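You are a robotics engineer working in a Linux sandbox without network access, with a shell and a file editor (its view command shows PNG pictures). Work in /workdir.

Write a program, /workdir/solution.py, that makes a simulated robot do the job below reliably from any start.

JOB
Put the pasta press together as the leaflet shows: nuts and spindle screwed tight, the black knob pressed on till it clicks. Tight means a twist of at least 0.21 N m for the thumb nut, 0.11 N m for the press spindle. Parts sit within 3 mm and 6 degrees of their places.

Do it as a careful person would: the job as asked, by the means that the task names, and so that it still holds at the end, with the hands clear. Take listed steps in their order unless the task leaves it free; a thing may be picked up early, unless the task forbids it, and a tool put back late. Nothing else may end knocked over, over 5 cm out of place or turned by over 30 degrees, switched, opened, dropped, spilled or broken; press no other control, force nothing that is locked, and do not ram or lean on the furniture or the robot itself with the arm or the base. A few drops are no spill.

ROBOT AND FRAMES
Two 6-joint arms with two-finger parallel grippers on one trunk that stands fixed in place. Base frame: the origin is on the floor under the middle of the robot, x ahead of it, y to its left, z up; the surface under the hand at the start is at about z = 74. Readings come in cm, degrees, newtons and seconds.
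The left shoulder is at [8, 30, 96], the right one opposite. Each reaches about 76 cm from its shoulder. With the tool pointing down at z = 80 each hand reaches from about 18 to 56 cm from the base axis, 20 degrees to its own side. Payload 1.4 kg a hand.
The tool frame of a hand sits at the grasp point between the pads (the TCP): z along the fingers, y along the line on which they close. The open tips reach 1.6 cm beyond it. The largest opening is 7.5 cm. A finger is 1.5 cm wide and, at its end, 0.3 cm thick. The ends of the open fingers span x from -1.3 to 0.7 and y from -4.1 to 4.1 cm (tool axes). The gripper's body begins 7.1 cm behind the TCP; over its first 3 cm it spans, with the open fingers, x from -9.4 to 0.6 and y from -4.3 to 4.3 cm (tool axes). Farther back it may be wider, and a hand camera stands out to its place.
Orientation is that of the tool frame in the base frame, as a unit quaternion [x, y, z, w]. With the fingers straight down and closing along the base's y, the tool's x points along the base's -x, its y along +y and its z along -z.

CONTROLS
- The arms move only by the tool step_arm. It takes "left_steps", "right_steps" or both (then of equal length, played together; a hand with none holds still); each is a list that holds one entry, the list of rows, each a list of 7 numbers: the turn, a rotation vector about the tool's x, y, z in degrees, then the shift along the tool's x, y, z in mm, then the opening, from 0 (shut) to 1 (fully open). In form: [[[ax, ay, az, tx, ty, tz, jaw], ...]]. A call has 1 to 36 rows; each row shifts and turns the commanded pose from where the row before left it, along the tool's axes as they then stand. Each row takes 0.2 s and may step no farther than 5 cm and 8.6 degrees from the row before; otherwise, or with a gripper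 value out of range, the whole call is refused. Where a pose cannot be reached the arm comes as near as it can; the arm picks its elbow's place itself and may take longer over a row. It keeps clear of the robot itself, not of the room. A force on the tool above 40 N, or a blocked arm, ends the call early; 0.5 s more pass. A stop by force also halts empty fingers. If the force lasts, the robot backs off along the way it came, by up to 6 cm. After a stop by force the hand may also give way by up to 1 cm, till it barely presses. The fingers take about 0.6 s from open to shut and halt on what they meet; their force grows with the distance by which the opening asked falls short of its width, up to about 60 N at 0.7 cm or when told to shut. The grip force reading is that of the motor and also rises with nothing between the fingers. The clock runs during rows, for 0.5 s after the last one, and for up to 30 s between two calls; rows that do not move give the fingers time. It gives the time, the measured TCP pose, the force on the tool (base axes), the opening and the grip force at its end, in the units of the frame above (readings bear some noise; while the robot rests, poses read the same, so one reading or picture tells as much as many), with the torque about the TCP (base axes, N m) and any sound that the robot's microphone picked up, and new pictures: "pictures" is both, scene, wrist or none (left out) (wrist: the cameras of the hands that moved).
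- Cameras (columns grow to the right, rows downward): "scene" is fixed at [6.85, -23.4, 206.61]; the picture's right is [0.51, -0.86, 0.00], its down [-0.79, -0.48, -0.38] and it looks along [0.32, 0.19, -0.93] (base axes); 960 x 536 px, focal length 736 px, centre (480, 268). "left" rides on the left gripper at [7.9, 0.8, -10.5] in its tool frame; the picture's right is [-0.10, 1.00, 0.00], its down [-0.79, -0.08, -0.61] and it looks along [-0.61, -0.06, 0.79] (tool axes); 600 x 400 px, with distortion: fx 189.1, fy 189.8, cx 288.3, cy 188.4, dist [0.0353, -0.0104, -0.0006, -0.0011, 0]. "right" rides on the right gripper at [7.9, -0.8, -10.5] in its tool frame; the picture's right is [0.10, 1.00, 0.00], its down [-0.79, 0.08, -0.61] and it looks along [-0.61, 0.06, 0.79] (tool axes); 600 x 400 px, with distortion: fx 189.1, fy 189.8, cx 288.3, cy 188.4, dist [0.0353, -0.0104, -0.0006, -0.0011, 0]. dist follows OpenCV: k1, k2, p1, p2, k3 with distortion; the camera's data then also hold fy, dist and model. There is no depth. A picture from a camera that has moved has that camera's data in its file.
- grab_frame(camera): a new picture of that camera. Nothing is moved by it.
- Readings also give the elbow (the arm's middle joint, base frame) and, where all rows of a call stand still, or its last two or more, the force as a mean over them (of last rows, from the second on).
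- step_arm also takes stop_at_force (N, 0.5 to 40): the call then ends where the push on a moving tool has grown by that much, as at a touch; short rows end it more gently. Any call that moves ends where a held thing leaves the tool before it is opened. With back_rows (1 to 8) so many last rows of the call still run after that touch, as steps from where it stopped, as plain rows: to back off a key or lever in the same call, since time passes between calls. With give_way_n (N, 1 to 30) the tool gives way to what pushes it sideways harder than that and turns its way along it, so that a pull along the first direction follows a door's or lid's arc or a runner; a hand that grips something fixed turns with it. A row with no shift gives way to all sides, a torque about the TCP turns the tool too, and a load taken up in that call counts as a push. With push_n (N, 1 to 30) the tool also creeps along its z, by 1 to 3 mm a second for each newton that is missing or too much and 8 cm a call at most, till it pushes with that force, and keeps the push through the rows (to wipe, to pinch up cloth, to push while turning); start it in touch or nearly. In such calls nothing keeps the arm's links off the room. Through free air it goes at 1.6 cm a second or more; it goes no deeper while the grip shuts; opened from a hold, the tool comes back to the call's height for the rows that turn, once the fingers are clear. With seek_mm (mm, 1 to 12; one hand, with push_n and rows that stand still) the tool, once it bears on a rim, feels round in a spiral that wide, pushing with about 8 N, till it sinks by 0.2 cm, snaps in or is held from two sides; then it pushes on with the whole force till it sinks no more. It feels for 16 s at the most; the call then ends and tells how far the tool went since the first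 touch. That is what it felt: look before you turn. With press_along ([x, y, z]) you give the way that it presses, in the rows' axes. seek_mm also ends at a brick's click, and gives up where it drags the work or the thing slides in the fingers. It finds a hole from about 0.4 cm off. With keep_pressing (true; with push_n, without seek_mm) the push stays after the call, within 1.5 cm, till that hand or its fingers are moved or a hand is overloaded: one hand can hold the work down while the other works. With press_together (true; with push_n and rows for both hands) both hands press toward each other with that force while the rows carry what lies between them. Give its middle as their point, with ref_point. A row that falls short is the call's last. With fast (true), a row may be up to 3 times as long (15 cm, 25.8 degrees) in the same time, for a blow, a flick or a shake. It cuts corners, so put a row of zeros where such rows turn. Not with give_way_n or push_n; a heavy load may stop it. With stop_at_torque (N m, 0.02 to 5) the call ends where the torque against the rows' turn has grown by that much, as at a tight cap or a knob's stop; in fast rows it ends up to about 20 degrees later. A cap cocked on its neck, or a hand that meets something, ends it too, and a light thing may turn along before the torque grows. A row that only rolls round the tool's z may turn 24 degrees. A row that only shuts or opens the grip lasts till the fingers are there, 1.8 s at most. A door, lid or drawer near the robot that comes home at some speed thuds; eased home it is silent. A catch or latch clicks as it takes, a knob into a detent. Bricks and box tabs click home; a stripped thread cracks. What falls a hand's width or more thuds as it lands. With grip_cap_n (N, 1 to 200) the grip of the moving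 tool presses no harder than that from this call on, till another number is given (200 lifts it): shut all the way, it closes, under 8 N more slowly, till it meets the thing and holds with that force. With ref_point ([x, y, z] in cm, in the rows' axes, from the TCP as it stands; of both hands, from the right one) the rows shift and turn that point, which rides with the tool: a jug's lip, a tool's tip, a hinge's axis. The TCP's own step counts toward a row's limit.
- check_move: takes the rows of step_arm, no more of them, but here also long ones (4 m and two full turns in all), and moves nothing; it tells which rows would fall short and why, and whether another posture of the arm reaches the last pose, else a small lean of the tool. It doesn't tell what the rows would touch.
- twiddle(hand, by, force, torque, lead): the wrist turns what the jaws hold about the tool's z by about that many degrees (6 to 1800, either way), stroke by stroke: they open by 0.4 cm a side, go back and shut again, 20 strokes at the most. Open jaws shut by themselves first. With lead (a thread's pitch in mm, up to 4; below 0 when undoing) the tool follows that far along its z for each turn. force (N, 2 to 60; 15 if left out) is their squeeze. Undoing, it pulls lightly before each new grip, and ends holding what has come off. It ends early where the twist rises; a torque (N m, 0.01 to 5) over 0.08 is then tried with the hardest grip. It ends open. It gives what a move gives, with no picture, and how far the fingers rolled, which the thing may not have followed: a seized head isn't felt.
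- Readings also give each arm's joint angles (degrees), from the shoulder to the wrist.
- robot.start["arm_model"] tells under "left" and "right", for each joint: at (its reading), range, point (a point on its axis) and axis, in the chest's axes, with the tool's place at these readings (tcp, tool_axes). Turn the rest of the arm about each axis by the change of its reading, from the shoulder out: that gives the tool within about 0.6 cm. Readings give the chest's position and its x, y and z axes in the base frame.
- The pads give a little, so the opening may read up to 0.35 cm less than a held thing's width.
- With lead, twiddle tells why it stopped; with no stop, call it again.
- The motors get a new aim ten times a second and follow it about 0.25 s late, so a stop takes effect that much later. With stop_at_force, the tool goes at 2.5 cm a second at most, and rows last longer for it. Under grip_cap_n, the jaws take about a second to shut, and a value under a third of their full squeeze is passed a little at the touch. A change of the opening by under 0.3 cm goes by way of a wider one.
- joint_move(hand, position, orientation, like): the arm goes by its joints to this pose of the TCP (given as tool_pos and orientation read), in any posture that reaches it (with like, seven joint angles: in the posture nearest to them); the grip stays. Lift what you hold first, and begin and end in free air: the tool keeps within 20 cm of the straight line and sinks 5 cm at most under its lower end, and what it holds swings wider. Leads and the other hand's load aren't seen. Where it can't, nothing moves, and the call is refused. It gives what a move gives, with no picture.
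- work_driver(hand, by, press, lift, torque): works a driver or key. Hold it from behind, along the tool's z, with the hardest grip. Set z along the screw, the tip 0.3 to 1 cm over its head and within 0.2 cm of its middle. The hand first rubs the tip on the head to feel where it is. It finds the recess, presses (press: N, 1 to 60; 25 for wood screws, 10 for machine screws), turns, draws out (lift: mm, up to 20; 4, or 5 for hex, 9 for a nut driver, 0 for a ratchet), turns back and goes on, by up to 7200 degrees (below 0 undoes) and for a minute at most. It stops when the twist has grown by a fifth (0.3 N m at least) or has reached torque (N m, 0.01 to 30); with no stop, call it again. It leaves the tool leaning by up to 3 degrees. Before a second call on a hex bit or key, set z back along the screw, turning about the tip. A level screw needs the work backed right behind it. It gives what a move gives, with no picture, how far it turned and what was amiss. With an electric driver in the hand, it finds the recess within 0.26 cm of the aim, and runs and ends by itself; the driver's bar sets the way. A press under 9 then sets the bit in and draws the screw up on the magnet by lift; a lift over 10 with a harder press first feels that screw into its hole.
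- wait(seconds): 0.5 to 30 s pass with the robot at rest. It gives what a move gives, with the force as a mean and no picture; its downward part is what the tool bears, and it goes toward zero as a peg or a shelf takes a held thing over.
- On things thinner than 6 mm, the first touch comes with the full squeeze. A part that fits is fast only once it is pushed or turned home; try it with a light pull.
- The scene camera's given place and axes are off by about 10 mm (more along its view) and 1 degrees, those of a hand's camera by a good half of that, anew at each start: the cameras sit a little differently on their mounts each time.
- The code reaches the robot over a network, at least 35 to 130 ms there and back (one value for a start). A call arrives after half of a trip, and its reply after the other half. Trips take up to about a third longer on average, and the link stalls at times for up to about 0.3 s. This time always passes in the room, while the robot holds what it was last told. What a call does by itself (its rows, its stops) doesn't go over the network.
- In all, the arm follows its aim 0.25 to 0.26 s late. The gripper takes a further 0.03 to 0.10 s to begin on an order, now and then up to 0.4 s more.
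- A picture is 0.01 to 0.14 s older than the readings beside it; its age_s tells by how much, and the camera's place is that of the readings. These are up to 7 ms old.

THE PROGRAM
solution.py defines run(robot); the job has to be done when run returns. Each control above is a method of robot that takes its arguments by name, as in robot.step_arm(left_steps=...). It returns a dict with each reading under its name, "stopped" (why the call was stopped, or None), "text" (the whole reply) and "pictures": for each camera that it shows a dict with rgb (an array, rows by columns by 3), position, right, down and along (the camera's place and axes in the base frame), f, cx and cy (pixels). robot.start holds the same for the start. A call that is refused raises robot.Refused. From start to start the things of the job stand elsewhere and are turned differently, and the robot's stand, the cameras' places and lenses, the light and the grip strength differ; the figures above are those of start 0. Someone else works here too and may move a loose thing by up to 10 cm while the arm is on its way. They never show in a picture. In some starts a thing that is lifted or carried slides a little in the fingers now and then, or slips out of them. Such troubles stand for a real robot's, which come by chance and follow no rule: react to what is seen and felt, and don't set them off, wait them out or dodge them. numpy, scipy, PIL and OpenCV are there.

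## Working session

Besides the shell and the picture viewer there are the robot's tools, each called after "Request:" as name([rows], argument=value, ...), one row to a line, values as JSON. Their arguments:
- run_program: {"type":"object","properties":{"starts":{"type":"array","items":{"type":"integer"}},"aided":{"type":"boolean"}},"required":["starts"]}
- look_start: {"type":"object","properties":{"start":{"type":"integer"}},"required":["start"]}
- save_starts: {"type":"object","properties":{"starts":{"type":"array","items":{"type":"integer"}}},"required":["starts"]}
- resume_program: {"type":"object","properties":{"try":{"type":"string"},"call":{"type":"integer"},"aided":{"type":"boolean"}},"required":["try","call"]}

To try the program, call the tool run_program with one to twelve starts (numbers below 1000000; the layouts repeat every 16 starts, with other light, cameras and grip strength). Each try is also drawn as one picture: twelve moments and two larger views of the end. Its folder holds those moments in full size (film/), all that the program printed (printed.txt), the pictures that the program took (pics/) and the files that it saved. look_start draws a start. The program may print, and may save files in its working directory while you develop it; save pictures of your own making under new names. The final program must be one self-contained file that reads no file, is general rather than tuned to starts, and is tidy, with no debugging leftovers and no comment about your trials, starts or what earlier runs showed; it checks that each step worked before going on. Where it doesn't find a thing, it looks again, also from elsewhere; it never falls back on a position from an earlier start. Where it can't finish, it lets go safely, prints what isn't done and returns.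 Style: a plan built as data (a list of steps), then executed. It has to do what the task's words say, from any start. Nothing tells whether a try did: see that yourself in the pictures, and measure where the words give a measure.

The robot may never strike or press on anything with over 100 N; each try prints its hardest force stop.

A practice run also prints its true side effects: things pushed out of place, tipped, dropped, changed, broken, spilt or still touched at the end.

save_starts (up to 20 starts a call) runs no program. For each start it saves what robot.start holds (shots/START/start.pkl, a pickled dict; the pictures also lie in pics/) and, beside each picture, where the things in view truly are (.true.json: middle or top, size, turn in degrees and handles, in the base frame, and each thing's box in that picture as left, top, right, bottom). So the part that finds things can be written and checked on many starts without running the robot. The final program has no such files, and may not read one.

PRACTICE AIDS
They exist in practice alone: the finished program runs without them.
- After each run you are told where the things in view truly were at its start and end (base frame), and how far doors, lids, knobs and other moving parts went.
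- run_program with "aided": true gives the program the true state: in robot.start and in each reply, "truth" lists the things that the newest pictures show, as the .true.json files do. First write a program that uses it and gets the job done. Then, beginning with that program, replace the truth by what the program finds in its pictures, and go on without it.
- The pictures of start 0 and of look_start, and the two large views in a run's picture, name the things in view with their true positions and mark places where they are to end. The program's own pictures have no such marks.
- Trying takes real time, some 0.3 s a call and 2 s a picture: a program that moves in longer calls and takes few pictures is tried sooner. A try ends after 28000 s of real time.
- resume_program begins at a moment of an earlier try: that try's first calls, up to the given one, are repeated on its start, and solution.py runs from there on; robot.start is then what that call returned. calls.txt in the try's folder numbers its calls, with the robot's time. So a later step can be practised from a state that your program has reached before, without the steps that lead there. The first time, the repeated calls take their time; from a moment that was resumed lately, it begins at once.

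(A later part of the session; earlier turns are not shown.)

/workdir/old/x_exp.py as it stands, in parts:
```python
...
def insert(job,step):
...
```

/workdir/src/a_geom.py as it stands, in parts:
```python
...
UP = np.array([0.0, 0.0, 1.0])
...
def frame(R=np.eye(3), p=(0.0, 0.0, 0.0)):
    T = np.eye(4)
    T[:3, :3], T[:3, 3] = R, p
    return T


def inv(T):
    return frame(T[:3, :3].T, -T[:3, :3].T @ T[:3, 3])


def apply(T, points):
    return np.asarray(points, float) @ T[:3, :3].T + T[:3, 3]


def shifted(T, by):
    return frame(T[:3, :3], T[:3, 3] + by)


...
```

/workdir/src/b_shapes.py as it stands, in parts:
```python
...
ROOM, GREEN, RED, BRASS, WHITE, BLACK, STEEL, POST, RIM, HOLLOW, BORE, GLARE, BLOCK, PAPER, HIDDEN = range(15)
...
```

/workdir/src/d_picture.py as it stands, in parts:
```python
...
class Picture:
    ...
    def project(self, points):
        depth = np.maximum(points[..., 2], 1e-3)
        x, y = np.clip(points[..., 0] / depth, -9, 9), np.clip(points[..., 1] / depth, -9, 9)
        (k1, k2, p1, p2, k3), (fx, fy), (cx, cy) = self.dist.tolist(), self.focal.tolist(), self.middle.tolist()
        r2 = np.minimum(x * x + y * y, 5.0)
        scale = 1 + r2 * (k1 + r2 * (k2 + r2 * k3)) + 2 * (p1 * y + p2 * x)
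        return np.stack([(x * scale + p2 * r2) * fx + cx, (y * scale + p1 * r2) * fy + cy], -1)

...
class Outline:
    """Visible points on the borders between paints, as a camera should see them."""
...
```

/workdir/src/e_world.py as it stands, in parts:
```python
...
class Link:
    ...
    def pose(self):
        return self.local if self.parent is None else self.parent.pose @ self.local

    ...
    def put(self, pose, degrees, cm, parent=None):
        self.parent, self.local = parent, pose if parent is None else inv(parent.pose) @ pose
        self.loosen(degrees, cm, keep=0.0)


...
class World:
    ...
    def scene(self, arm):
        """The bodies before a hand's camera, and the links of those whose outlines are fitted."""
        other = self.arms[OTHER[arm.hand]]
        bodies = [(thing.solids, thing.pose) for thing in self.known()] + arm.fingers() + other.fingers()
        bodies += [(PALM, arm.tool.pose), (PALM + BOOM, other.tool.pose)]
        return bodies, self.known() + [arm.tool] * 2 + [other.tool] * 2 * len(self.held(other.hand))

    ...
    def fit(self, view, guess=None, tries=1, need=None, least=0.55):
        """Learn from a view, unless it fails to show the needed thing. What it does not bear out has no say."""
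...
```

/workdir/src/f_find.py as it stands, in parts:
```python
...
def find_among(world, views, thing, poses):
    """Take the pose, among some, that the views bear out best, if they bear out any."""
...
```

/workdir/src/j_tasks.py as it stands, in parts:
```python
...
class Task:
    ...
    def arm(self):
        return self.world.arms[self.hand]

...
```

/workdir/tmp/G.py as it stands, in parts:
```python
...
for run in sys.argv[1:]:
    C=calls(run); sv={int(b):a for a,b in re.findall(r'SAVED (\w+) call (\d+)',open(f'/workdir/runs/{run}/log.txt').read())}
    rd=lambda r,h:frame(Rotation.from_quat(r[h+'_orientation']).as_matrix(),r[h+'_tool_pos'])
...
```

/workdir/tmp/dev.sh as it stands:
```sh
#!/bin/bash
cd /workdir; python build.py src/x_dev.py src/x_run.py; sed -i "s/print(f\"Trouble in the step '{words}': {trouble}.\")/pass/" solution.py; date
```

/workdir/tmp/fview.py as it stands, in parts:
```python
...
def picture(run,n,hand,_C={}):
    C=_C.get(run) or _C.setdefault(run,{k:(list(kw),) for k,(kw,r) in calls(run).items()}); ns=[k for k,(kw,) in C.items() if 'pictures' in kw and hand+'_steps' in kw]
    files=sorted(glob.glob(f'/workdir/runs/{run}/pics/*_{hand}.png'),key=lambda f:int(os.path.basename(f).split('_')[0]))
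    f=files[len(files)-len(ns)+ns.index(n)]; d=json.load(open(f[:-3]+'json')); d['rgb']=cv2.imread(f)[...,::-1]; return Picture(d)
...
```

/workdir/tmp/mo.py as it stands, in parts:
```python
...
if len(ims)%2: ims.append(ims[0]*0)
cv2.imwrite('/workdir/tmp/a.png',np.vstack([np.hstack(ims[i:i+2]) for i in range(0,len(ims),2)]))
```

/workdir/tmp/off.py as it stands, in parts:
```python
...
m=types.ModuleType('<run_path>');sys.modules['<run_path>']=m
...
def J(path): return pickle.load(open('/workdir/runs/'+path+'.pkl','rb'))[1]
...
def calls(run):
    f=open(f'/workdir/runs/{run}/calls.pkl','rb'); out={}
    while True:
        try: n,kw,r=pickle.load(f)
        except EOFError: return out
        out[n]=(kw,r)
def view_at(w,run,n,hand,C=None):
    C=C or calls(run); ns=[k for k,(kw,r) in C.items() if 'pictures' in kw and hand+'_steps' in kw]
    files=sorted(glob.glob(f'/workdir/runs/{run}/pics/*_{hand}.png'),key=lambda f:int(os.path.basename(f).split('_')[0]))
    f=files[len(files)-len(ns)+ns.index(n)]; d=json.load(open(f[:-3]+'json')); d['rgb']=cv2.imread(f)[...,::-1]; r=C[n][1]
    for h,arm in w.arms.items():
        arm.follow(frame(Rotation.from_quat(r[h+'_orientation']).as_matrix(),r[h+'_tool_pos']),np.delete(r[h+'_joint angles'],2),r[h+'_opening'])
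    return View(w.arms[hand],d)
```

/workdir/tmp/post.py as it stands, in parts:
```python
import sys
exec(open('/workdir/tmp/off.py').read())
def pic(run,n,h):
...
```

```bash
cd /workdir; cat src/b_shapes.py | sed -n 1,129p | grep -n "def \|class " ; grep -h -B1 -A1 "among" runs/03[0-4]_*/log.txt | grep -A1 among | grep -v "^--" | head -0; for d in runs/02[6-9]_* runs/03[0-4]_*; do [ -f $d/log.txt ] && awk '/^== /{s=$2} s==1 && (/among/||/seen/){printf "%s ", $0} END{print ""}' $d/log.txt | sed "s/^/$(basename $d) /;s/  */ /g" | cut -c1-260; done | grep among
```

```text
8:class Lathe:
11:    def __init__(self, profile, paint, at=(0.0, 0.0)):
19:    def faces(self):
22:    def hit(self, eye, rays):
46:    def edges(self, eye, step):
61:    def distance(self, points):
76:class Hull:
79:    def __init__(self, corners, paint):
89:    def hit(self, eye, rays):
96:    def edges(self, eye, step):
100:    def distance(self, points):
104:def along(a, b, step):
109:def box(x, y, z, paint, yaw=0.0):
113:def rod(radius, low, high, paint, at=(0.0, 0.0)):
117:def cast(bodies, eye, rays):
028_start32 among [(np.float64(5.0), np.float64(0.72)), (np.float64(5.6), np.float64(0.81)), (np.float64(6.2), np.float64(0.63)), (np.float64(6.8), np.float64(0.3)), (np.float64(5.4), np.float64(0.78))] seen True [-0.1 -0.16 5.17] [-3.48 2.11] among [(np.float
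028_start33 among [(np.float64(5.0), np.float64(0.75)), (np.float64(5.6), np.float64(0.74)), (np.float64(6.2), np.float64(0.55)), (np.float64(6.8), np.float64(0.31)), (np.float64(5.3), np.float64(0.75))] seen True [0.06 0. 4.85] [-3.71 0.32] 
028_start34 among [(np.float64(5.0), np.float64(0.83)), (np.float64(5.6), np.float64(0.91)), (np.float64(6.2), np.float64(0.62)), (np.float64(6.8), np.float64(0.38)), (np.float64(5.4), np.float64(0.93))] seen True [ 0.05 -0.22 5.21] [-10.96 1.1 ] among [(np.fl
028_start36 among [(np.float64(5.0), np.float64(0.66)), (np.float64(5.6), np.float64(0.74)), (np.float64(6.2), np.float64(0.55)), (np.float64(6.8), np.float64(0.25)), (np.float64(5.5), np.float64(0.62))] seen True [-0.15 -0.09 5.31] [ 0.69 -3.8 ] among [(np.fl
028_start38 among [(np.float64(5.0), np.float64(0.74)), (np.float64(5.6), np.float64(0.63)), (np.float64(6.2), np.float64(0.58)), (np.float64(6.8), np.float64(0.21)), (np.float64(5.5), np.float64(0.78))] seen True [ 0.08 -0.18 5.35] [-12.61 0.52] among [(np.fl
028_start39 among [(np.float64(5.0), np.float64(0.62)), (np.float64(5.6), np.float64(0.69)), (np.float64(6.2), np.float64(0.55)), (np.float64(6.8), np.float64(0.16)), (np.float64(5.4), np.float64(0.66))] seen True [-0.11 -0.13 5.21] [-0.11 -2.71] among [(np.fl
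028_start40 among [(np.float64(5.0), np.float64(0.73)), (np.float64(5.6), np.float64(0.81)), (np.float64(6.2), np.float64(0.58)), (np.float64(6.8), np.float64(0.34)), (np.float64(5.4), np.float64(0.89))] seen True [ 0.09 -0.19 5.24] [-12.5 0.22] among [(np.flo
028_start41 among [(np.float64(5.0), np.float64(0.73)), (np.float64(5.6), np.float64(0.74)), (np.float64(6.2), np.float64(0.54)), (np.float64(6.8), np.float64(0.19)), (np.float64(5.4), np.float64(0.83))] seen True [ 0.08 -0.18 5.21] [-11.83 0.26] among [(np.fl
028_start42 among [(np.float64(5.0), np.float64(0.75)), (np.float64(5.6), np.float64(0.62)), (np.float64(6.2), np.float64(0.54)), (np.float64(6.8), np.float64(0.38)), (np.float64(5.3), np.float64(0.73))] seen True [-0.03 0.05 4.87] [-0.28 -0.69] 
028_start43 among [(np.float64(5.0), np.float64(0.75)), (np.float64(5.6), np.float64(0.66)), (np.float64(6.2), np.float64(0.61)), (np.float64(6.8), np.float64(0.32)), (np.float64(5.5), np.float64(0.9))] seen True [ 0.02 -0.22 5.23] [-10.38 0.56] among [(np.flo
028_start45 among [(np.float64(5.0), np.float64(0.61)), (np.float64(5.6), np.float64(0.68)), (np.float64(6.2), np.float64(0.58)), (np.float64(6.8), np.float64(0.16)), (np.float64(5.5), np.float64(0.71))] seen True [0.03 0.22 5.28] [-9.92 1.63] among [(np.float
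028_start46 among [(np.float64(5.0), np.float64(0.84)), (np.float64(5.6), np.float64(0.69)), (np.float64(6.2), np.float64(0.46)), (np.float64(6.8), np.float64(0.25)), (np.float64(5.3), np.float64(0.84))] seen True [ 0.07 -0.2 5.19] [-11.51 1.08] among [(np.flo
029_start48 among [(np.float64(5.0), np.float64(0.65)), (np.float64(5.6), np.float64(0.7)), (np.float64(6.2), np.float64(0.2)), (np.float64(6.8), np.float64(0.02)), (np.float64(5.5), np.float64(0.38))] seen True [0.14 0.04 5.22] [-0.82 -0.01] 
029_start49 among [(np.float64(5.0), np.float64(0.66)), (np.float64(5.6), np.float64(0.64)), (np.float64(6.2), np.float64(0.2)), (np.float64(6.8), np.float64(0.0)), (np.float64(5.5), np.float64(0.18))] seen True [ 0.13 -0.01 5.19] [-0.03 -0.2 ] 
029_start50 among [(np.float64(5.0), np.float64(0.65)), (np.float64(5.6), np.float64(0.66)), (np.float64(6.2), np.float64(0.67)), (np.float64(6.8), np.float64(0.01)), (np.float64(5.5), np.float64(0.59))] seen True [ 0.01 -0.05 5.31] [-2.26 0.2 ] 
029_start51 among [(np.float64(5.0), np.float64(0.69)), (np.float64(5.6), np.float64(0.6)), (np.float64(6.2), np.float64(0.49)), (np.float64(6.8), np.float64(0.03)), (np.float64(5.5), np.float64(0.18))] seen False [0.22 0.05 5.2 ] [-0.6 -0.32] among [(np.float
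029_start52 among [(np.float64(5.0), np.float64(0.67)), (np.float64(5.6), np.float64(0.36)), (np.float64(6.2), np.float64(0.22)), (np.float64(6.8), np.float64(0.02)), (np.float64(5.4), np.float64(0.19))] seen True [ 0.2 -0. 5.19] [-0.39 0.21] 
029_start53 among [(np.float64(5.0), np.float64(0.64)), (np.float64(5.6), np.float64(0.63)), (np.float64(6.2), np.float64(0.2)), (np.float64(6.8), np.float64(0.0)), (np.float64(5.5), np.float64(0.16))] seen True [0.03 0.01 5.17] [ 0.95 -0.53] 
029_start54 among [(np.float64(5.0), np.float64(0.63)), (np.float64(5.6), np.float64(0.52)), (np.float64(6.2), np.float64(0.46)), (np.float64(6.8), np.float64(0.03)), (np.float64(5.5), np.float64(0.17))] seen True [ 0.11 -0. 5.2 ] [-0.46 0.02] 
029_start55 TROUBLE the piston is not seen where it was among [(np.float64(5.0), np.float64(0.36)), (np.float64(5.6), np.float64(0.33)), (np.float64(6.2), np.float64(0.31)), (np.float64(6.8), np.float64(0.01)), (np.float64(5.4), np.float64(0.14))] seen False [
029_start57 among [(np.float64(5.0), np.float64(0.62)), (np.float64(5.6), np.float64(0.67)), (np.float64(6.2), np.float64(0.14)), (np.float64(6.8), np.float64(0.08)), (np.float64(5.5), np.float64(0.33))] seen True [0. 0.05 5.27] [-1.46 0.01] 
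029_start60 among [(np.float64(5.0), np.float64(0.68)), (np.float64(5.6), np.float64(0.63)), (np.float64(6.2), np.float64(0.39)), (np.float64(6.8), np.float64(0.0)), (np.float64(5.4), np.float64(0.6))] seen True [-0.05 0.03 5.19] [0.45 0.07] 
029_start61 among [(np.float64(5.0), np.float64(0.75)), (np.float64(5.6), np.float64(0.68)), (np.float64(6.2), np.float64(0.54)), (np.float64(6.8), np.float64(0.01)), (np.float64(5.5), np.float64(0.6))] seen False [ 0.08 -0.03 5.16] [0.4 0.3] among [(np.float6
029_start63 among [(np.float64(5.0), np.float64(0.54)), (np.float64(5.6), np.float64(0.6)), (np.float64(6.2), np.float64(0.55)), (np.float64(6.8), np.float64(0.03)), (np.float64(5.4), np.float64(0.37))] seen True [ 0.02 -0.01 5.23] [-0.71 -0.04] 
031_start1 among [(np.float64(5.0), np.float64(0.65)), (np.float64(5.6), np.float64(0.6)), (np.float64(6.2), np.float64(0.16)), (np.float64(6.8), np.float64(0.01)), (np.float64(5.5), np.float64(0.28))] seen True [ 0.03 -0. 5.19] [-0.01 0.03] 
031_start12 among [(np.float64(5.0), np.float64(0.58)), (np.float64(5.6), np.float64(0.42)), (np.float64(6.2), np.float64(0.38)), (np.float64(6.8), np.float64(0.02)), (np.float64(5.4), np.float64(0.18))] seen True [0.03 0. 4.99] [ 0.52 -0.09] 
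031_start2 among [(np.float64(5.0), np.float64(0.64)), (np.float64(5.6), np.float64(0.66)), (np.float64(6.2), np.float64(0.59)), (np.float64(6.8), np.float64(0.01)), (np.float64(5.6), np.float64(0.46))] seen True [ 0.09 -0.01 5.21] [-0.32 -0.2 ] 
031_start3 among [(np.float64(5.0), np.float64(0.68)), (np.float64(5.6), np.float64(0.61)), (np.float64(6.2), np.float64(0.18)), (np.float64(6.8), np.float64(0.02)), (np.float64(5.4), np.float64(0.46))] seen True [0.14 0.06 5.19] [-0.11 -0.26] 
032_start1 among [(np.float64(5.0), np.float64(0.68)), (np.float64(5.6), np.float64(0.53)), (np.float64(6.2), np.float64(0.54)), (np.float64(6.8), np.float64(0.01)), (np.float64(5.5), np.float64(0.34))] seen True [ 0.2 -0.01 5.18] [ 0.35 -0.37] 
032_start12 TROUBLE the die is not seen where it was among [(np.float64(5.0), np.float64(0.64)), (np.float64(5.6), np.float64(0.45)), (np.float64(6.2), np.float64(0.43)), (np.float64(6.8), np.float64(0.02)), (np.float64(5.4), np.float64(0.19))] seen True [0.1 
032_start2 among [(np.float64(5.0), np.float64(0.69)), (np.float64(5.6), np.float64(0.64)), (np.float64(6.2), np.float64(0.63)), (np.float64(6.8), np.float64(0.01)), (np.float64(5.6), np.float64(0.38))] seen True [ 0.29 -0.05 5.12] [ 1.7 -0.12] 
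032_start5 among [(np.float64(5.0), np.float64(0.63)), (np.float64(5.6), np.float64(0.64)), (np.float64(6.2), np.float64(0.64)), (np.float64(6.8), np.float64(0.0)), (np.float64(5.5), np.float64(0.4))] seen True [-0.05 -0.02 5.25] [-0.99 -0.27] 
034_start66 among [0.69 0.71 0.21 0. 0.33] seen True [-0.02 -0.03 5.26] [-1.28 0.06] 
034_start70 among [0.62 0.56 0.55 0. 0.44] seen True [0.12 0.03 5.16] [ 0.49 -0.19] 
034_start73 among [0.64 0.62 0.25 0.02 0.48] seen False [ 0.05 -0.01 5.17] [0.5 0.23] among [0.84 0.84 0.64 0.29 0.92] seen True [-0.04 -0.22 5.3 ] [-10.19 3.62] among [0.86 0.82 0.6 0.34 0.93] seen True [ 0.02 -0.23 5.3 ] [-12.85 3.19] among [0.86 0.78 0.6 0.
034_start75 among [0.67 0.67 0.63 0.01 0.49] seen True [0.1 0.01 5.17] [-0.09 0.05] 
```

```bash
cd /workdir; export OMP_NUM_THREADS=1; cat > tmp/d73.py <<'E'
exec(open('/workdir/tmp/off.py').read())
ims=[]
for run,ns in (('034_start73',(42,46)),):
  C=calls(run)
  for n in ns:
    w=J(run+'/s2').world; d=w.things['die']; d.known=False
    for h in ('left','right'):
        v=view_at(w,run,n,h,C); w.fit(v); w.fit(v)
        d.known=True; d.put(frame(p=(-0.1,0,4.97)),0,0)
        px=v.picture.project(apply(inv(v.camera),[0,0,6.])); r=int(4.2*189/np.linalg.norm(v.camera[:3,3]-[0,0,6]))+5
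        b,l=w.scene(v.arm); o=Outline(v.picture,v.arm.camera.pose,b,range(len(l))); d.known=False
        k=390/(2*r); M=np.array([[k,0,195-k*px[0]],[0,k,195-k*px[1]]])
        im=cv2.warpAffine(np.clip(v.picture.rgb,0,255).astype(np.uint8)[...,::-1],M,(390,390),flags=cv2.INTER_CUBIC); im2=im.copy()
        for p in o.pixel: cv2.circle(im2,tuple(int(x) for x in M@[*p,1]),1,(255,255,0),-1)
        ims.append(np.vstack([im[::-1,::-1],im2[::-1,::-1]]))
cv2.imwrite('/workdir/tmp/a.png',np.hstack(ims))
E
python tmp/d73.py
```

```text
(no output)
```

View /workdir/tmp/a.png

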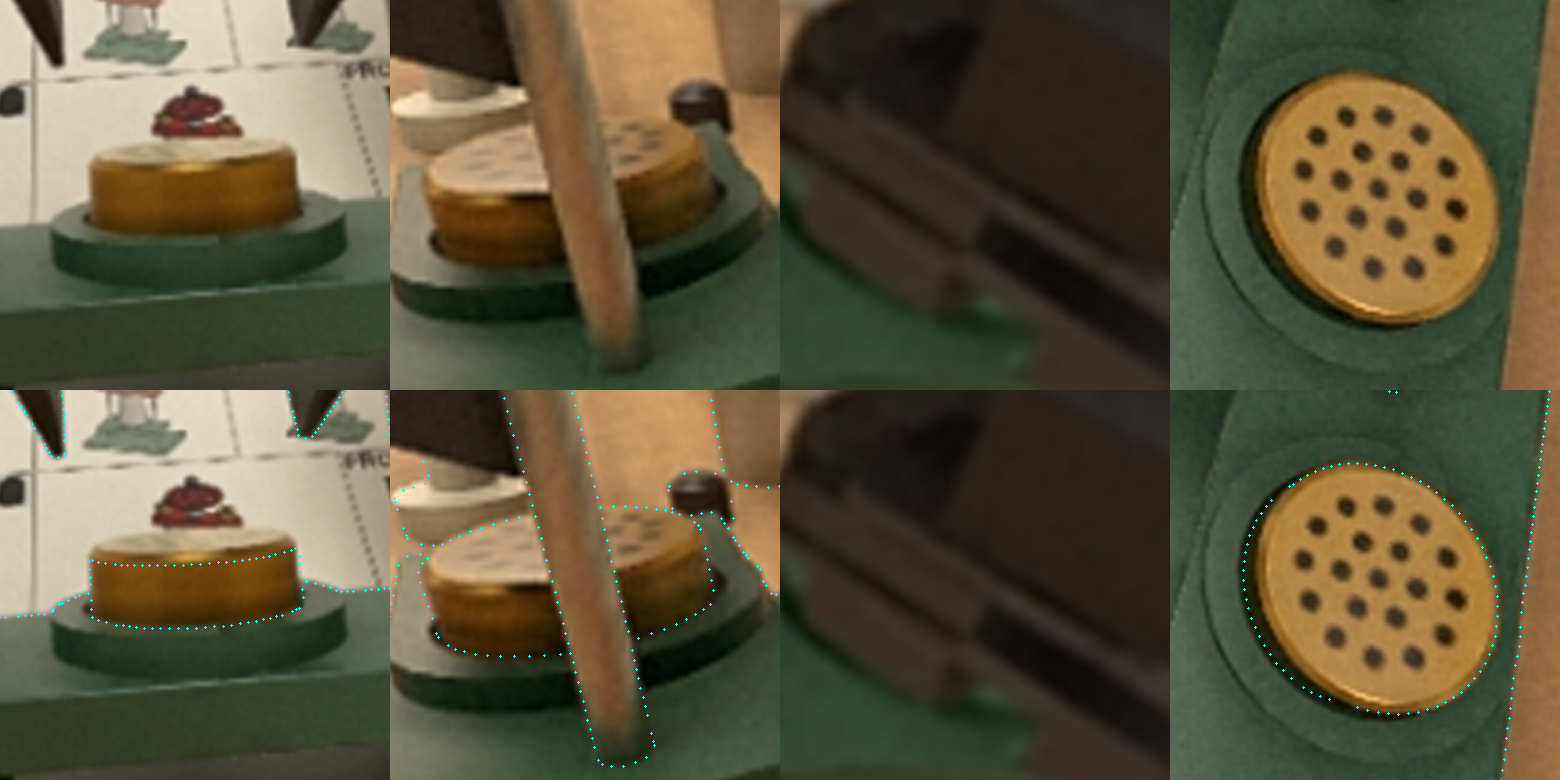

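```bash
cd /workdir; sed -n 1,75p src/b_shapes.py; sed -n 115,129p src/b_shapes.py
```

```text
from a_geom import *  # build:drop
from scipy.spatial import ConvexHull

ROOM, GREEN, RED, BRASS, WHITE, BLACK, STEEL, POST, RIM, HOLLOW, BORE, GLARE, BLOCK, PAPER, HIDDEN = range(15)
GRAZING = 0.2  # Brass mirrors the room where the sine of the angle of sight is below this.


class Lathe:
    """A solid of revolution. Its profile of (radius, height) runs up the outside."""

    def __init__(self, profile, paint, at=(0.0, 0.0)):
        self.profile = np.array(profile, float)
        self.paint = np.broadcast_to(paint, len(profile) - 1)
        self.at = np.array([at[0], at[1], 0.0])
        low, high = self.profile[:, 1].min(), self.profile[:, 1].max()
        self.centre = self.at + UP * (low + high) / 2
        self.radius = np.hypot(self.profile[:, 0].max(), (high - low) / 2)

    def faces(self):
        return zip(self.profile[:-1], self.profile[1:], self.paint)

    def hit(self, eye, rays):
        """Distance along each ray to the solid, and the paint that is met."""
        o = eye - self.at
        best, paint = np.full(len(rays), np.inf), np.zeros(len(rays), int)
        with np.errstate(all="ignore"):
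            for (r0, z0), (r1, z1), colour in self.faces():
                if z0 == z1:
                    t = (z0 - o[2]) / rays[:, 2]
                    r = np.hypot(o[0] + t * rays[:, 0], o[1] + t * rays[:, 1])
                    found = [(t, (r - r0) * (r - r1) <= 0)]
                else:
                    slope = (r1 - r0) / (z1 - z0)
                    e, k = r0 + slope * (o[2] - z0), slope * rays[:, 2]
                    a = rays[:, 0] ** 2 + rays[:, 1] ** 2 - k * k
                    b = rays[:, :2] @ o[:2] - e * k
                    root = np.sqrt(b * b - a * (o[:2] @ o[:2] - e * e))
                    found = [(t, (o[2] + t * rays[:, 2] - z0) * (o[2] + t * rays[:, 2] - z1) <= 0)
                             for t in ((-b - root) / a, (-b + root) / a)]
                glares = (colour == BRASS) & (r1 < r0) & (rays[:, 2] > -GRAZING)
                for t, inside in found:
                    nearer = inside & (t > 0) & (t < best)
                    best[nearer], paint[nearer] = t[nearer], np.where(glares[nearer], GLARE, colour)
        return best, paint

    def edges(self, eye, step):
        """Points on the rims and on the outline seen from the eye, with their tangents."""
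        o = eye - self.at
        for r, z in self.profile:
            if r > 0:
                a = np.linspace(0, 2 * np.pi, max(8, int(2 * np.pi * r / step)), endpoint=False)
                c, s = np.cos(a), np.sin(a)
                yield self.at + np.c_[r * c, r * s, z + 0 * a], np.c_[-s, c, 0 * a]
        for (r0, z0), (r1, z1), _ in self.faces():
            if z1 > z0:
                c = (r0 + (r1 - r0) * (o[2] - z0) / (z1 - z0)) / max(np.hypot(o[0], o[1]), 1e-6)
                for a in np.arctan2(o[1], o[0]) + np.array([-1, 1]) * np.arccos(c) if abs(c) < 1 else ():
                    out = np.array([np.cos(a), np.sin(a), 0.0])
                    yield along(self.at + r0 * out + z0 * UP, self.at + r1 * out + z1 * UP, step)

    def distance(self, points):
        """Distance of points from the solid, below zero inside it."""
        d = points - self.at
        q = np.c_[np.hypot(d[:, 0], d[:, 1]), d[:, 2]]
        best, inside = np.full(len(q), np.inf), np.zeros(len(q), bool)
        for a, b in zip(self.profile, np.roll(self.profile, -1, 0)):
            if a[0] > 0 or b[0] > 0:
                t = np.clip((q - a) @ (b - a) / max((b - a) @ (b - a), 1e-9), 0, 1)
                best = np.minimum(best, np.linalg.norm(q - a - t[:, None] * (b - a), axis=1))
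            if a[1] != b[1]:
                t = (q[:, 1] - a[1]) / (b[1] - a[1])
                inside ^= ((a[1] > q[:, 1]) != (b[1] > q[:, 1])) & (q[:, 0] < a[0] + t * (b[0] - a[0]))
        return np.where(inside, -best, best)




def cast(bodies, eye, rays):
    """What each ray meets first among bodies, given as (solids, pose): distance, paint, body."""
    depth, paint, owner = np.full(len(rays), np.inf), np.zeros(len(rays), int), np.full(len(rays), -1)
    for index, (solids, pose) in enumerate(bodies):
        o, d = apply(inv(pose), eye), rays @ pose[:3, :3]
        for solid in solids:
            to = solid.centre - o
            near = np.flatnonzero(to @ to - np.maximum(d @ to, 0) ** 2 < solid.radius ** 2)
            if len(near):
                t, colour = solid.hit(o, d[near])
                first = t < depth[near]
                depth[near[first]], paint[near[first]], owner[near[first]] = t[first], colour[first], index
    return depth, paint, owner
```

```bash
cd /workdir; export OMP_NUM_THREADS=1; cat > tmp/dieall.py <<'E'
exec(open('/workdir/tmp/off.py').read())
import re
m.note=lambda *a:None
runs=[os.path.basename(d) for d in sorted(glob.glob('/workdir/runs/029_*')+glob.glob('/workdir/runs/03[124]_*'))]
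for run in runs[int(sys.argv[1])::2]:
    try: L=open(f'/workdir/runs/{run}/log.txt').read().split('== 1 ')[1].split('== 2 ')[0]
    except Exception: continue
    ns=[int(x) for x in re.findall(r'#(\d+) look die.*\n  among',L)]
    if not ns or not os.path.exists(f'/workdir/runs/{run}/s2.pkl'): continue
    C=calls(run)
    for n in ns[:2]:
        w=J(run+'/s2').world; d=w.things['die']; seat=frame(p=(0,0,4.97)); d.put(seat,2,.15)
        vs=[view_at(w,run,n,h,C) for h in ('left','right')]
        for v in vs: w.fit(v)
        print(run,n,d.pose[:3,3],np.degrees(d.pose[:2,2]).round(1),['%d/%d'%v.support[d] for v in vs],end=' | ')
        find_among(w,vs,d,[shifted(seat,up*UP) for up in (0,.6,1.2)])
        print(d.known,d.pose[:3,3],np.degrees(d.pose[:2,2]).round(1),['%d/%d'%v.support[d] for v in vs])
E
python - <<'E'
import sys; sys.path.insert(0,'tmp'); from sub import sub
sub('src/b_shapes.py','(colour == BRASS) & (r1 < r0) & (rays','(colour == BRASS) & (r1 < r0) & (z0 == z1) & (rays')
E
tmp/dev.sh; (python tmp/dieall.py 0 > tmp/o0.txt & python tmp/dieall.py 1 > tmp/o1.txt; wait); cat tmp/o0.txt tmp/o1.txt | sed 's/  */ /g'
```

```text
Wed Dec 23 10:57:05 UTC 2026
029_start48 41 [0.09 0.03 4.99] [0.5 0. ] ['38/48', '3/24'] | True [0.15 0.04 4.98] [ 0.6 -0. ] ['40/48', '4/24']
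029_start50 46 [ 0.07 -0.07 4.99] [0.8 0.3] ['34/43', '1/23'] | True [ 0.01 -0.06 5.05] [-0.4 0.4] ['39/46', '4/24']
029_start52 44 [-0.04 -0.01 5.04] [0.4 0.3] ['41/47', '13/25'] | True [-0.04 -0.02 5.03] [0.8 0.5] ['40/45', '14/25']
029_start54 45 [ 0.05 -0.01 5.03] [-0.2 -0. ] ['41/50', '11/31'] | True [ 0.08 -0.01 5.02] [-0.3 -0. ] ['39/47', '7/29']
029_start57 46 [0.1 0.04 5. ] [0.3 0.1] ['38/47', '3/27'] | True [0.04 0.03 5.06] [-0.8 0.1] ['36/48', '8/27']
029_start61 44 [-0.04 -0.03 4.99] [1. 0.3] ['38/42', '19/35'] | True [-0.04 -0.03 4.99] [0.9 0.3] ['37/40', '18/34']
029_start61 45 [-0.04 -0.02 4.99] [1.1 0. ] ['41/44', '21/37'] | True [-0.05 -0.03 4.98] [ 1.1 -0. ] ['40/43', '18/35']
031_start1 44 [-0.05 0. 4.99] [ 0.9 -0.1] ['36/44', '17/37'] | True [-0.05 0. 4.99] [ 1. -0.1] ['36/44', '17/38']
031_start2 50 [ 0.09 -0.02 4.98] [ 1.2 -0.2] ['41/44', '0/26'] | True [ 0.2 -0.04 4.98] [ 1.1 -0.2] ['38/44', '1/24']
032_start1 46 [-0.04 -0.01 5.02] [ 1.3 -0.3] ['36/43', '14/34'] | True [-0.04 -0.01 5.02] [ 1.2 -0.4] ['35/43', '16/36']
032_start2 46 [ 0.19 -0.05 4.97] [ 1.8 -0.1] ['37/43', '2/27'] | True [ 0.31 -0.04 4.96] [ 1.6 -0.4] ['34/40', '2/27']
034_start66 46 [ 0.05 -0.03 4.98] [0.8 0.1] ['41/48', '2/23'] | True [ 0.08 -0.05 4.97] [0.9 0.2] ['43/49', '0/25']
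034_start73 42 [ 0.05 -0. 4.98] [1.1 0. ] ['37/45', '3/35'] | True [-0.01 -0. 5.06] [-0.7 0.2] ['36/45', '10/35']
034_start73 46 [-0.02 -0.04 4.88] [-1.2 1.9] ['0/0', '51/60'] | True [-0.01 -0.05 4.87] [-1.3 1.9] ['0/0', '51/60']
029_start49 43 [ 0.06 -0.02 5. ] [ 0.7 -0.2] ['38/45', '3/22'] | True [ 0.11 -0. 4.99] [ 0.8 -0.3] ['40/47', '1/27']
029_start51 53 [-0.04 0.05 5.06] [ 0.1 -0.3] ['42/52', '16/33'] | True [-0.03 0.06 5.07] [ 0. -0.4] ['44/54', '15/33']
029_start51 54 [-0.04 0.02 5.05] [-0.1 -0. ] ['36/50', '15/33'] | True [-0.04 0.02 5.05] [-0. -0.] ['40/51', '15/32']
029_start53 42 [0.01 0.01 5. ] [ 0.8 -0.4] ['32/45', '5/26'] | True [0.01 0.01 4.99] [ 1.1 -0.5] ['32/45', '4/25']
029_start55 58 [ 0.06 -0.01 5. ] [0. 0.1] ['17/26', '1/24'] | False [ 0.09 -0. 5. ] [-0.2 0.1] ['18/27', '1/24']
029_start55 59 [ 0.03 -0. 4.79] [-0.1 -0.1] ['11/18', '6/23'] | False [-0.04 -0.01 5.42] [ 4.7 -0.1] ['39/87', '7/32']
029_start60 43 [0.04 0.03 4.98] [ 1. -0.1] ['40/48', '5/25'] | True [-0.06 0.03 5.01] [ 0.9 -0.1] ['40/46', '11/25']
029_start63 43 [ 0.03 -0.01 4.99] [ 1. -0.1] ['42/45', '6/43'] | True [ 0.01 -0.01 5.01] [ 0.6 -0.1] ['38/44', '7/40']
031_start12 42 [-0.04 0. 5.02] [ 0.5 -0.3] ['43/53', '12/27'] | True [-0.05 0.01 5.01] [ 0.9 -0.4] ['36/47', '12/27']
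031_start3 46 [0.06 0.05 5.01] [ 0.3 -0.1] ['39/49', '4/28'] | True [0.06 0.07 5.09] [-1.3 -0.3] ['35/46', '7/29']
032_start12 58 [0.08 0.01 4.96] [0.9 0.2] ['45/54', '5/26'] | True [0.09 0.01 4.97] [0.6 0.1] ['43/53', '6/28']
032_start5 46 [-0.07 -0.01 5.02] [ 0.7 -0.4] ['35/41', '10/25'] | True [-0.07 -0.01 5.02] [ 0.9 -0.4] ['38/42', '9/24']
034_start70 43 [-0.03 0.04 5.01] [ 0.8 -0.1] ['32/43', '12/26'] | True [-0.06 0.04 5.01] [ 1.1 -0.1] ['33/44', '12/25']
034_start75 55 [-0.08 0.02 5.02] [ 0.5 -0.3] ['36/42', '11/27'] | True [0.11 0.02 4.97] [ 0.8 -0.2] ['35/42', '3/24']
```

```bash
cd /workdir; cat runs/033_start73/printed.txt; ls runs/033_start73; ls runs/033_start73/film; cat tmp/slips.py | head -30; cat tmp/fallen.py
```

```text
Trouble in the step 'lay the die in the base': the die slipped out of the fingers.
Trouble in the step 'lay the die in the base': the left hand has no place to look from.
Trouble in the step 'lay the die in the base': no hand has room to take the die.
Trouble in the step 'lay the die in the base': the left hand has no place to look from.
Trouble in the step 'lay the die in the base': no hand has room to take the die.
Trouble in the step 'lay the die in the base': the left hand has no place to look from.
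Trouble in the step 'lay the die in the base': no hand has room to take the die.
Trouble in the step 'lay the die in the base': the left hand has no place to look from.
Trouble in the step 'lay the die in the base': no hand has room to take the die.
Trouble in the step 'lay the die in the base': the left hand has no place to look from.
Not done: lay the die in the base; stand the barrel over the die; put the piston in the barrel; slide the yoke over the posts; set the left nut on its post; run the left nut down; set the right nut on its post; tighten the right nut; tighten the left nut; try the right nut again; set the spindle in the yoke; tighten the spindle; put the wheel on the spindle; press the knob on; take the hands away.
calls.txt
film
film.png
pics
printed.txt
solution.py
00_0s.png
01_11s.png
02_50s.png
03_64s.png
04_81s.png
05_92s.png
06_110s.png
07_134s.png
08_150s.png
09_170s.png
10_197s.png
11_215s.png
import sys,pickle,glob,os,numpy as np
np.set_printoptions(precision=2,suppress=True,linewidth=200)
for d in sorted(glob.glob('/workdir/runs/0*')):
    if len(sys.argv)>1 and not os.path.basename(d).startswith(sys.argv[1]): continue
    if not os.path.exists(d+'/calls.pkl'): continue
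    f=open(d+'/calls.pkl','rb'); C=[]
    while True:
        try: C.append(pickle.load(f))
        except Exception: break
    for i,c in enumerate(C):
        try: n,kw,r=c
        except Exception: break
        if r.get('stopped') and 'left the tool' in r['stopped']:
            h='left' if '(left' in r['stopped'] else 'right'
            p=C[i-1][2]
            # time of grasp
            j=i-1
            while j>0 and abs(C[j-1][2][h+'_opening']-p[h+'_opening'])<0.4: j-=1
            before={t['name']+str(k):t for k,t in enumerate(p.get('truth',[]))}
            after=[(t['name'],t['centre'],t['tilt']) for c2 in C[i:i+14] for t in c2[2].get('truth',[]) if t['tilt']>20]
            print(os.path.basename(d),n,h,'t',r['time_s'],'held for',round(r['time_s']-C[j][2]['time_s'],1),'op',p[h+'_opening'],'->',r[h+'_opening'],'gf',p[h+'_grip_force'],'pos',r[h+'_tool_pos'],'from',C[j][2][h+'_tool_pos'],after[-1:],[l for c2 in C[i:i+2] for l in c2[2]['text'].split('\n') if 'heard' in l])
import sys,copy
ARG=sys.argv[1:]; sys.argv=sys.argv[:2]+sys.argv[4:]
__name__='x'; exec(open('/workdir/tmp/fake.py').read())
def examine(self,t):
    tilt=np.degrees(np.arccos(t.pose[2,2])); tilt=min([0]+FALLEN_TILTS.get(t.kind,[]),key=lambda a:abs(a-tilt))
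    t.put(shifted(resting(t.kind,azimuth(t.pose[:3,2]),tilt),apply(t.pose,MIDDLE[t.kind])*[1,1,0]),0,0)
Eyes.examine=examine
msgs=[]; m.print=lambda s:msgs.append(s.split(': ')[-1][-22:])
rng=np.random.default_rng(int(ARG[2]))
for S in map(int,ARG[0].split(',')):
    f,e=make(S)
    for i,step in list(enumerate(PLAN))[1:]:
        kind=e.world.things[step.part].kind if step.part else None
        if issubclass(step.task,SetDown) and kind in FALLEN_TILTS and (ARG[1]=='all' or kind in ARG[1]):
            e2=copy.deepcopy(e); t=e2.world.things[step.part]; t0=time.time()
            pts=Space(e2.world,e2.world.arms['left'],0,[t]).points
            while True:
                p=t.pose[:3,3]*[1,1,0]+np.r_[rng.uniform(-1,1,2)*(9 if kind=='spindle' else 5),0]; az=rng.uniform(-180,180); tilt=rng.choice(FALLEN_TILTS[kind])
                P=shifted(resting(kind,az,tilt),p)
                if cdist(apply(P,SKIN[kind]),pts).min()>1.0: break
            t.put(P,0,0); msgs.clear(); task=step.task(e2,step); ok=accomplish(task,step.words)
            print(S,kind,p[:2].round(),round(az),tilt,'OK' if ok else 'FAIL',task.way and (task.way.hand[0],task.way.lean),round(time.time()-t0),msgs[:4],flush=True)
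        accomplish(step.task(e,step),step.words)
```

View /workdir/runs/033_start73/film.png

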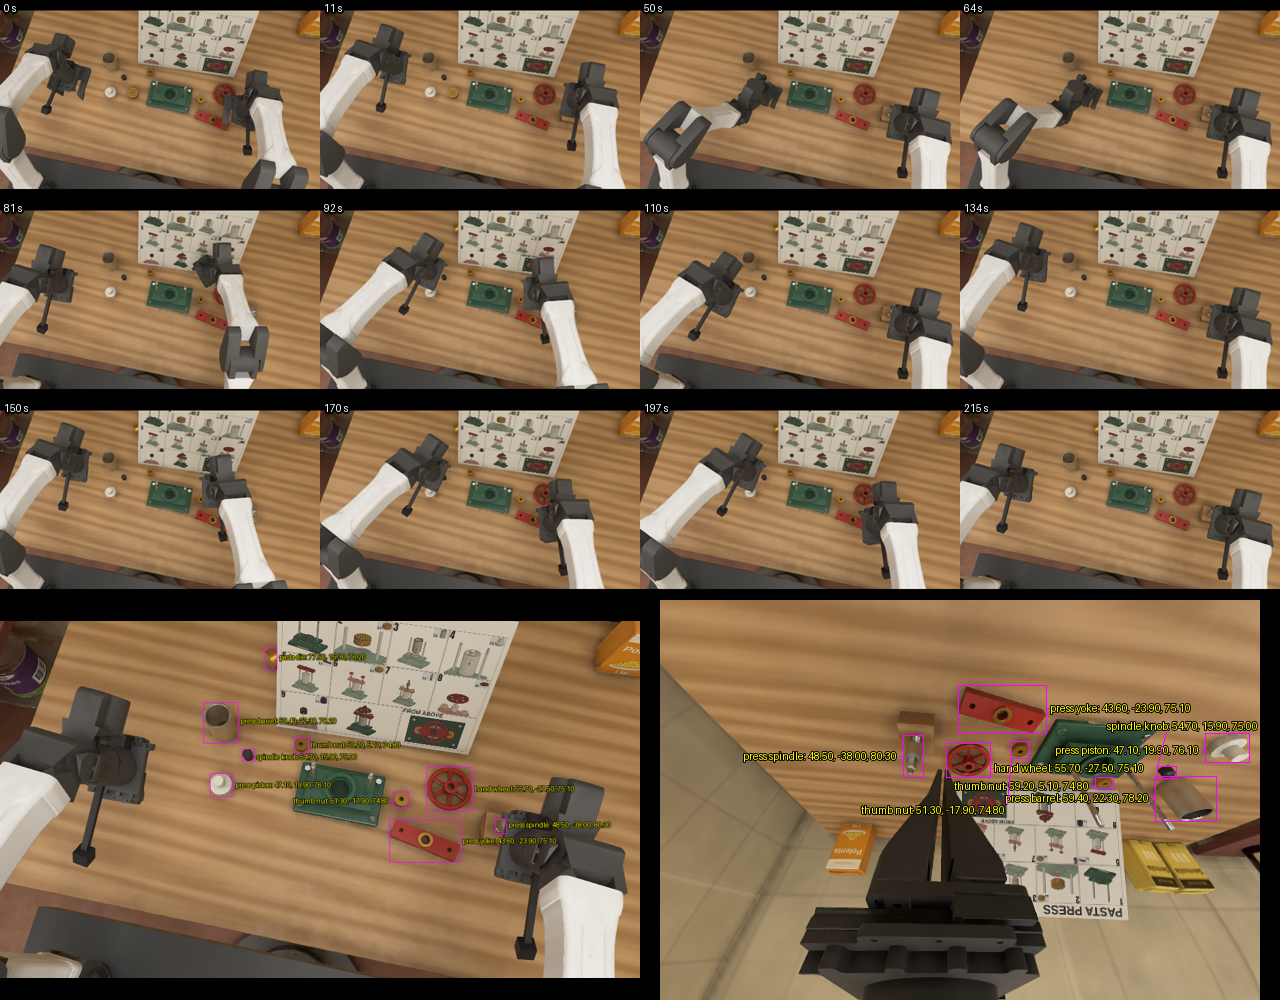

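```bash
cd /workdir; cat tmp/fake.py; python tmp/slips.py 03 | cut -c1-260;  python tmp/slips.py 029 | cut -c1-260; python tmp/slips.py 028 | cut -c1-260
```

```text
"""offline planning test: fake robot, perfect knowledge"""
import sys,json,os,traceback
os.environ['OMP_NUM_THREADS']='1'
exec(open('/workdir/tmp/off.py').read())
VERB=len(sys.argv)>2
m.note=(lambda *a:print(*a)) if VERB else (lambda *a:None)
class Fake:
    class Refused(Exception): pass
    def __init__(s,S):
        s.start=pickle.load(open(f'/workdir/shots/{S}/start.pkl','rb')); s.r={k:v for k,v in s.start.items()}; s.n=0; s.t=0
        s.T={h:frame(Rotation.from_quat(s.r[h+'_orientation']).as_matrix(),s.r[h+'_tool_pos']) for h in SIDE}; s.worst=99
    def step_arm(s,**kw):
        s.n+=1; r=dict(s.r); r['stopped']=None; r['text']='heard: snap'
        for h in SIDE:
            for row in kw.get(h+'_steps',[[]])[0]:
                s.T[h]=s.T[h]@twist(np.r_[np.radians(row[:3]),np.array(row[3:6])/10]); s.t+=0.2
                held=s.w.held(h)
                r[h+'_opening']=max(row[6]*7.5,getattr(s,'width',0) if row[6]==0 else 0)
                q=inverse(h,s.T[h]); mg=min((q - JOINT_RANGE[:, 0]).min(), (JOINT_RANGE[:, 1] - q).min())
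                s.worst=min(s.worst,mg)
                if mg<0.5 and VERB: print('  LIMIT',h,q.round(1),[f.name for f in traceback.extract_stack()[-7:-2]])
            r[h+'_tool_pos']=s.T[h][:3,3]; r[h+'_orientation']=Rotation.from_matrix(s.T[h][:3,:3]).as_quat(); r[h+'_joint angles']=np.insert(inverse(h,s.T[h]),2,0)
        s.r=r; return r
class V:
    def __init__(s,arm): s.arm=arm
    support={}
m.agreement=lambda *a:1
SetDown.seen_seated=DropIn.seen_seated=lambda *a:True
def look(self,*hands,**k):
    self.hands.robot.n+=1; self.hands.robot.pics=getattr(self.hands.robot,'pics',0)+len(hands)
    return [V(self.world.arms[h]) for h in hands]
Eyes.look=look
def shut(self):
    self.hands.robot.width=self.grip.width; self.hands.set_jaw(self.hand,0.0)
Task.shut=shut
Task.twist_felt=lambda self: 0.07+(0.5 if self.height<self.spec.seat else 0)
if VERB:
    def tinit(s,*a): Exception.__init__(s,*a); print('  RAISE',a,[(f.name,f.lineno) for f in traceback.extract_stack()[-6:-1]])
    Trouble.__init__=tinit
m.dev_key=lambda *a:None
for k in WEIGHT: WEIGHT[k]=0.0
def layout(S,jitter=None):
    T={}
    for c in ('scene','left','right'):
        for t in json.load(open(f'/workdir/shots/{S}/pics/000_{c}.true.json'))['things']: T[(t['name'],tuple(t['centre']))]=t
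    T=list(T.values()); names=[t['name'] for t in T]
    if 'press spindle' not in names: T.append(dict(name='press spindle',centre=[48.5,-38,80],yaw=-90,foot_top_z=[74.8,0]))
    if 'leaflet' not in names: T.append(dict(name='leaflet',centre=[77,-5,80],yaw=-90,foot_top_z=[74,0]))
    return T
def make(S,things=None):
    f=Fake(S); w=World(THINGS); f.w=w; h=Hands(f,w); f.hands=h; e=Eyes(h)
    B=np.array([50,0 if S==13 else -5,74.])
    w.trunk.local=frame(p=-B); w.things['base'].known=True
    for a in w.arms.values(): a.tied=True
    T=things or layout(S); nuts=sorted([t for t in T if t['name']=='thumb nut'],key=lambda t:-t['centre'][1])
    for name,th in w.things.items():
        if th.kind in TRUE:
            t=nuts[name!='left nut'] if th.kind=='nut' else [t for t in T if t['name']==TRUE[th.kind]][0]
            th.put(frame(turn('z',t['yaw']+90),np.r_[t['centre'][:2],t['foot_top_z'][0]]-B),0,0); th.known=True
    st=w.things['stand']; st.known=True; st.put(frame(p=w.things['spindle'].pose[:3,3]*[1,1,0]),0,0)
    t=[t for t in T if t['name']=='leaflet'][0]; L=w.things['leaflet']; L.known=True
    L.put(frame(turn('z',t['yaw']+90),np.r_[t['centre'][:2],74]-B)@frame(p=(-9.5,0,0)),0,0)
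    for hand in SIDE: h.follow(hand,[inverse(hand,station(hand,*LOOKOUTS[-1]))])
    return f,e
if __name__=='__main__':
  for S in map(int,sys.argv[1].split(',')):
    f,e=make(S); t0=time.time(); out=[]
    for i,step in list(enumerate(PLAN))[1:]:
        task=step.task(e,step); t1=time.time(); m.note('==',step.words)
        ok=accomplish(task,step.words); out.append(f'{i}:{(task.hand or "-")[0]}{time.time()-t1:.0f}')
        if not ok: print('FAILED',step.words); break
    print(S,'calls',f.n,'pics',f.pics,'robot s',round(f.t),'cpu',round(time.time()-t0),'margin',round(f.worst,1),*out,flush=True)
034_start66 155 left t 378.8 held for 10.4 op 2.89 -> 0.0 gf 60.3 pos [55.45, 2.28, 95.55] from [60.74, 6.46, 76.47] [('thumb nut', [57.1, 3.8, 75.4], 151)] ['heard: thud']
029_start50 156 left t 403.6 held for 1.0 op 0.0 -> 0.0 gf 32.5 pos [61.17, 6.36, 79.72] from [61.14, 6.37, 79.61] [] []
029_start51 348 right t 879.0 held for 9.8 op 2.69 -> 0.0 gf 56.2 pos [50.25, -18.49, 92.26] from [50.26, -18.96, 75.71] [] []
029_start51 376 right t 933.0 held for 10.6 op 2.69 -> 0.0 gf 56.0 pos [48.71, -11.61, 96.91] from [49.44, -20.24, 75.27] [] ['heard: thud']
029_start54 159 left t 409.2 held for 9.7 op 2.69 -> 0.0 gf 50.3 pos [56.04, 2.02, 94.69] from [60.87, 6.06, 77.17] [('thumb nut', [64.8, 5.2, 74.8], 180)] []
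029_start55 388 right t 951.4 held for 10.6 op 2.7 -> 0.0 gf 51.1 pos [49.55, -15.73, 95.82] from [50.98, -22.45, 77.15] [] []
029_start55 879 left t 2090.7 held for 8.7 op 2.05 -> 0.0 gf 51.2 pos [55.32, 7.82, 98.56] from [56.15, 14.86, 75.03] [] ['heard: thud']
028_start33 541 right t 1159.3 held for 5.1 op 2.63 -> 0.0 gf 59.7 pos [49.11, -11.48, 94.35] from [50.04, -10.78, 93.16] [] []
028_start40 151 right t 383.8 held for 8.5 op 3.56 -> 0.0 gf 49.6 pos [43.44, -15.57, 90.94] from [37.49, -26.66, 76.16] [] []
028_start40 528 right t 1338.2 held for 9.2 op 2.7 -> 0.0 gf 49.7 pos [47.05, -11.82, 98.85] from [48.29, -23.62, 76.26] [] ['heard: thud']
028_start42 539 right t 1247.2 held for 6.9 op 2.67 -> 0.0 gf 50.5 pos [46.91, -11.46, 91.68] from [49.81, -11.06, 92.4] [] []
```

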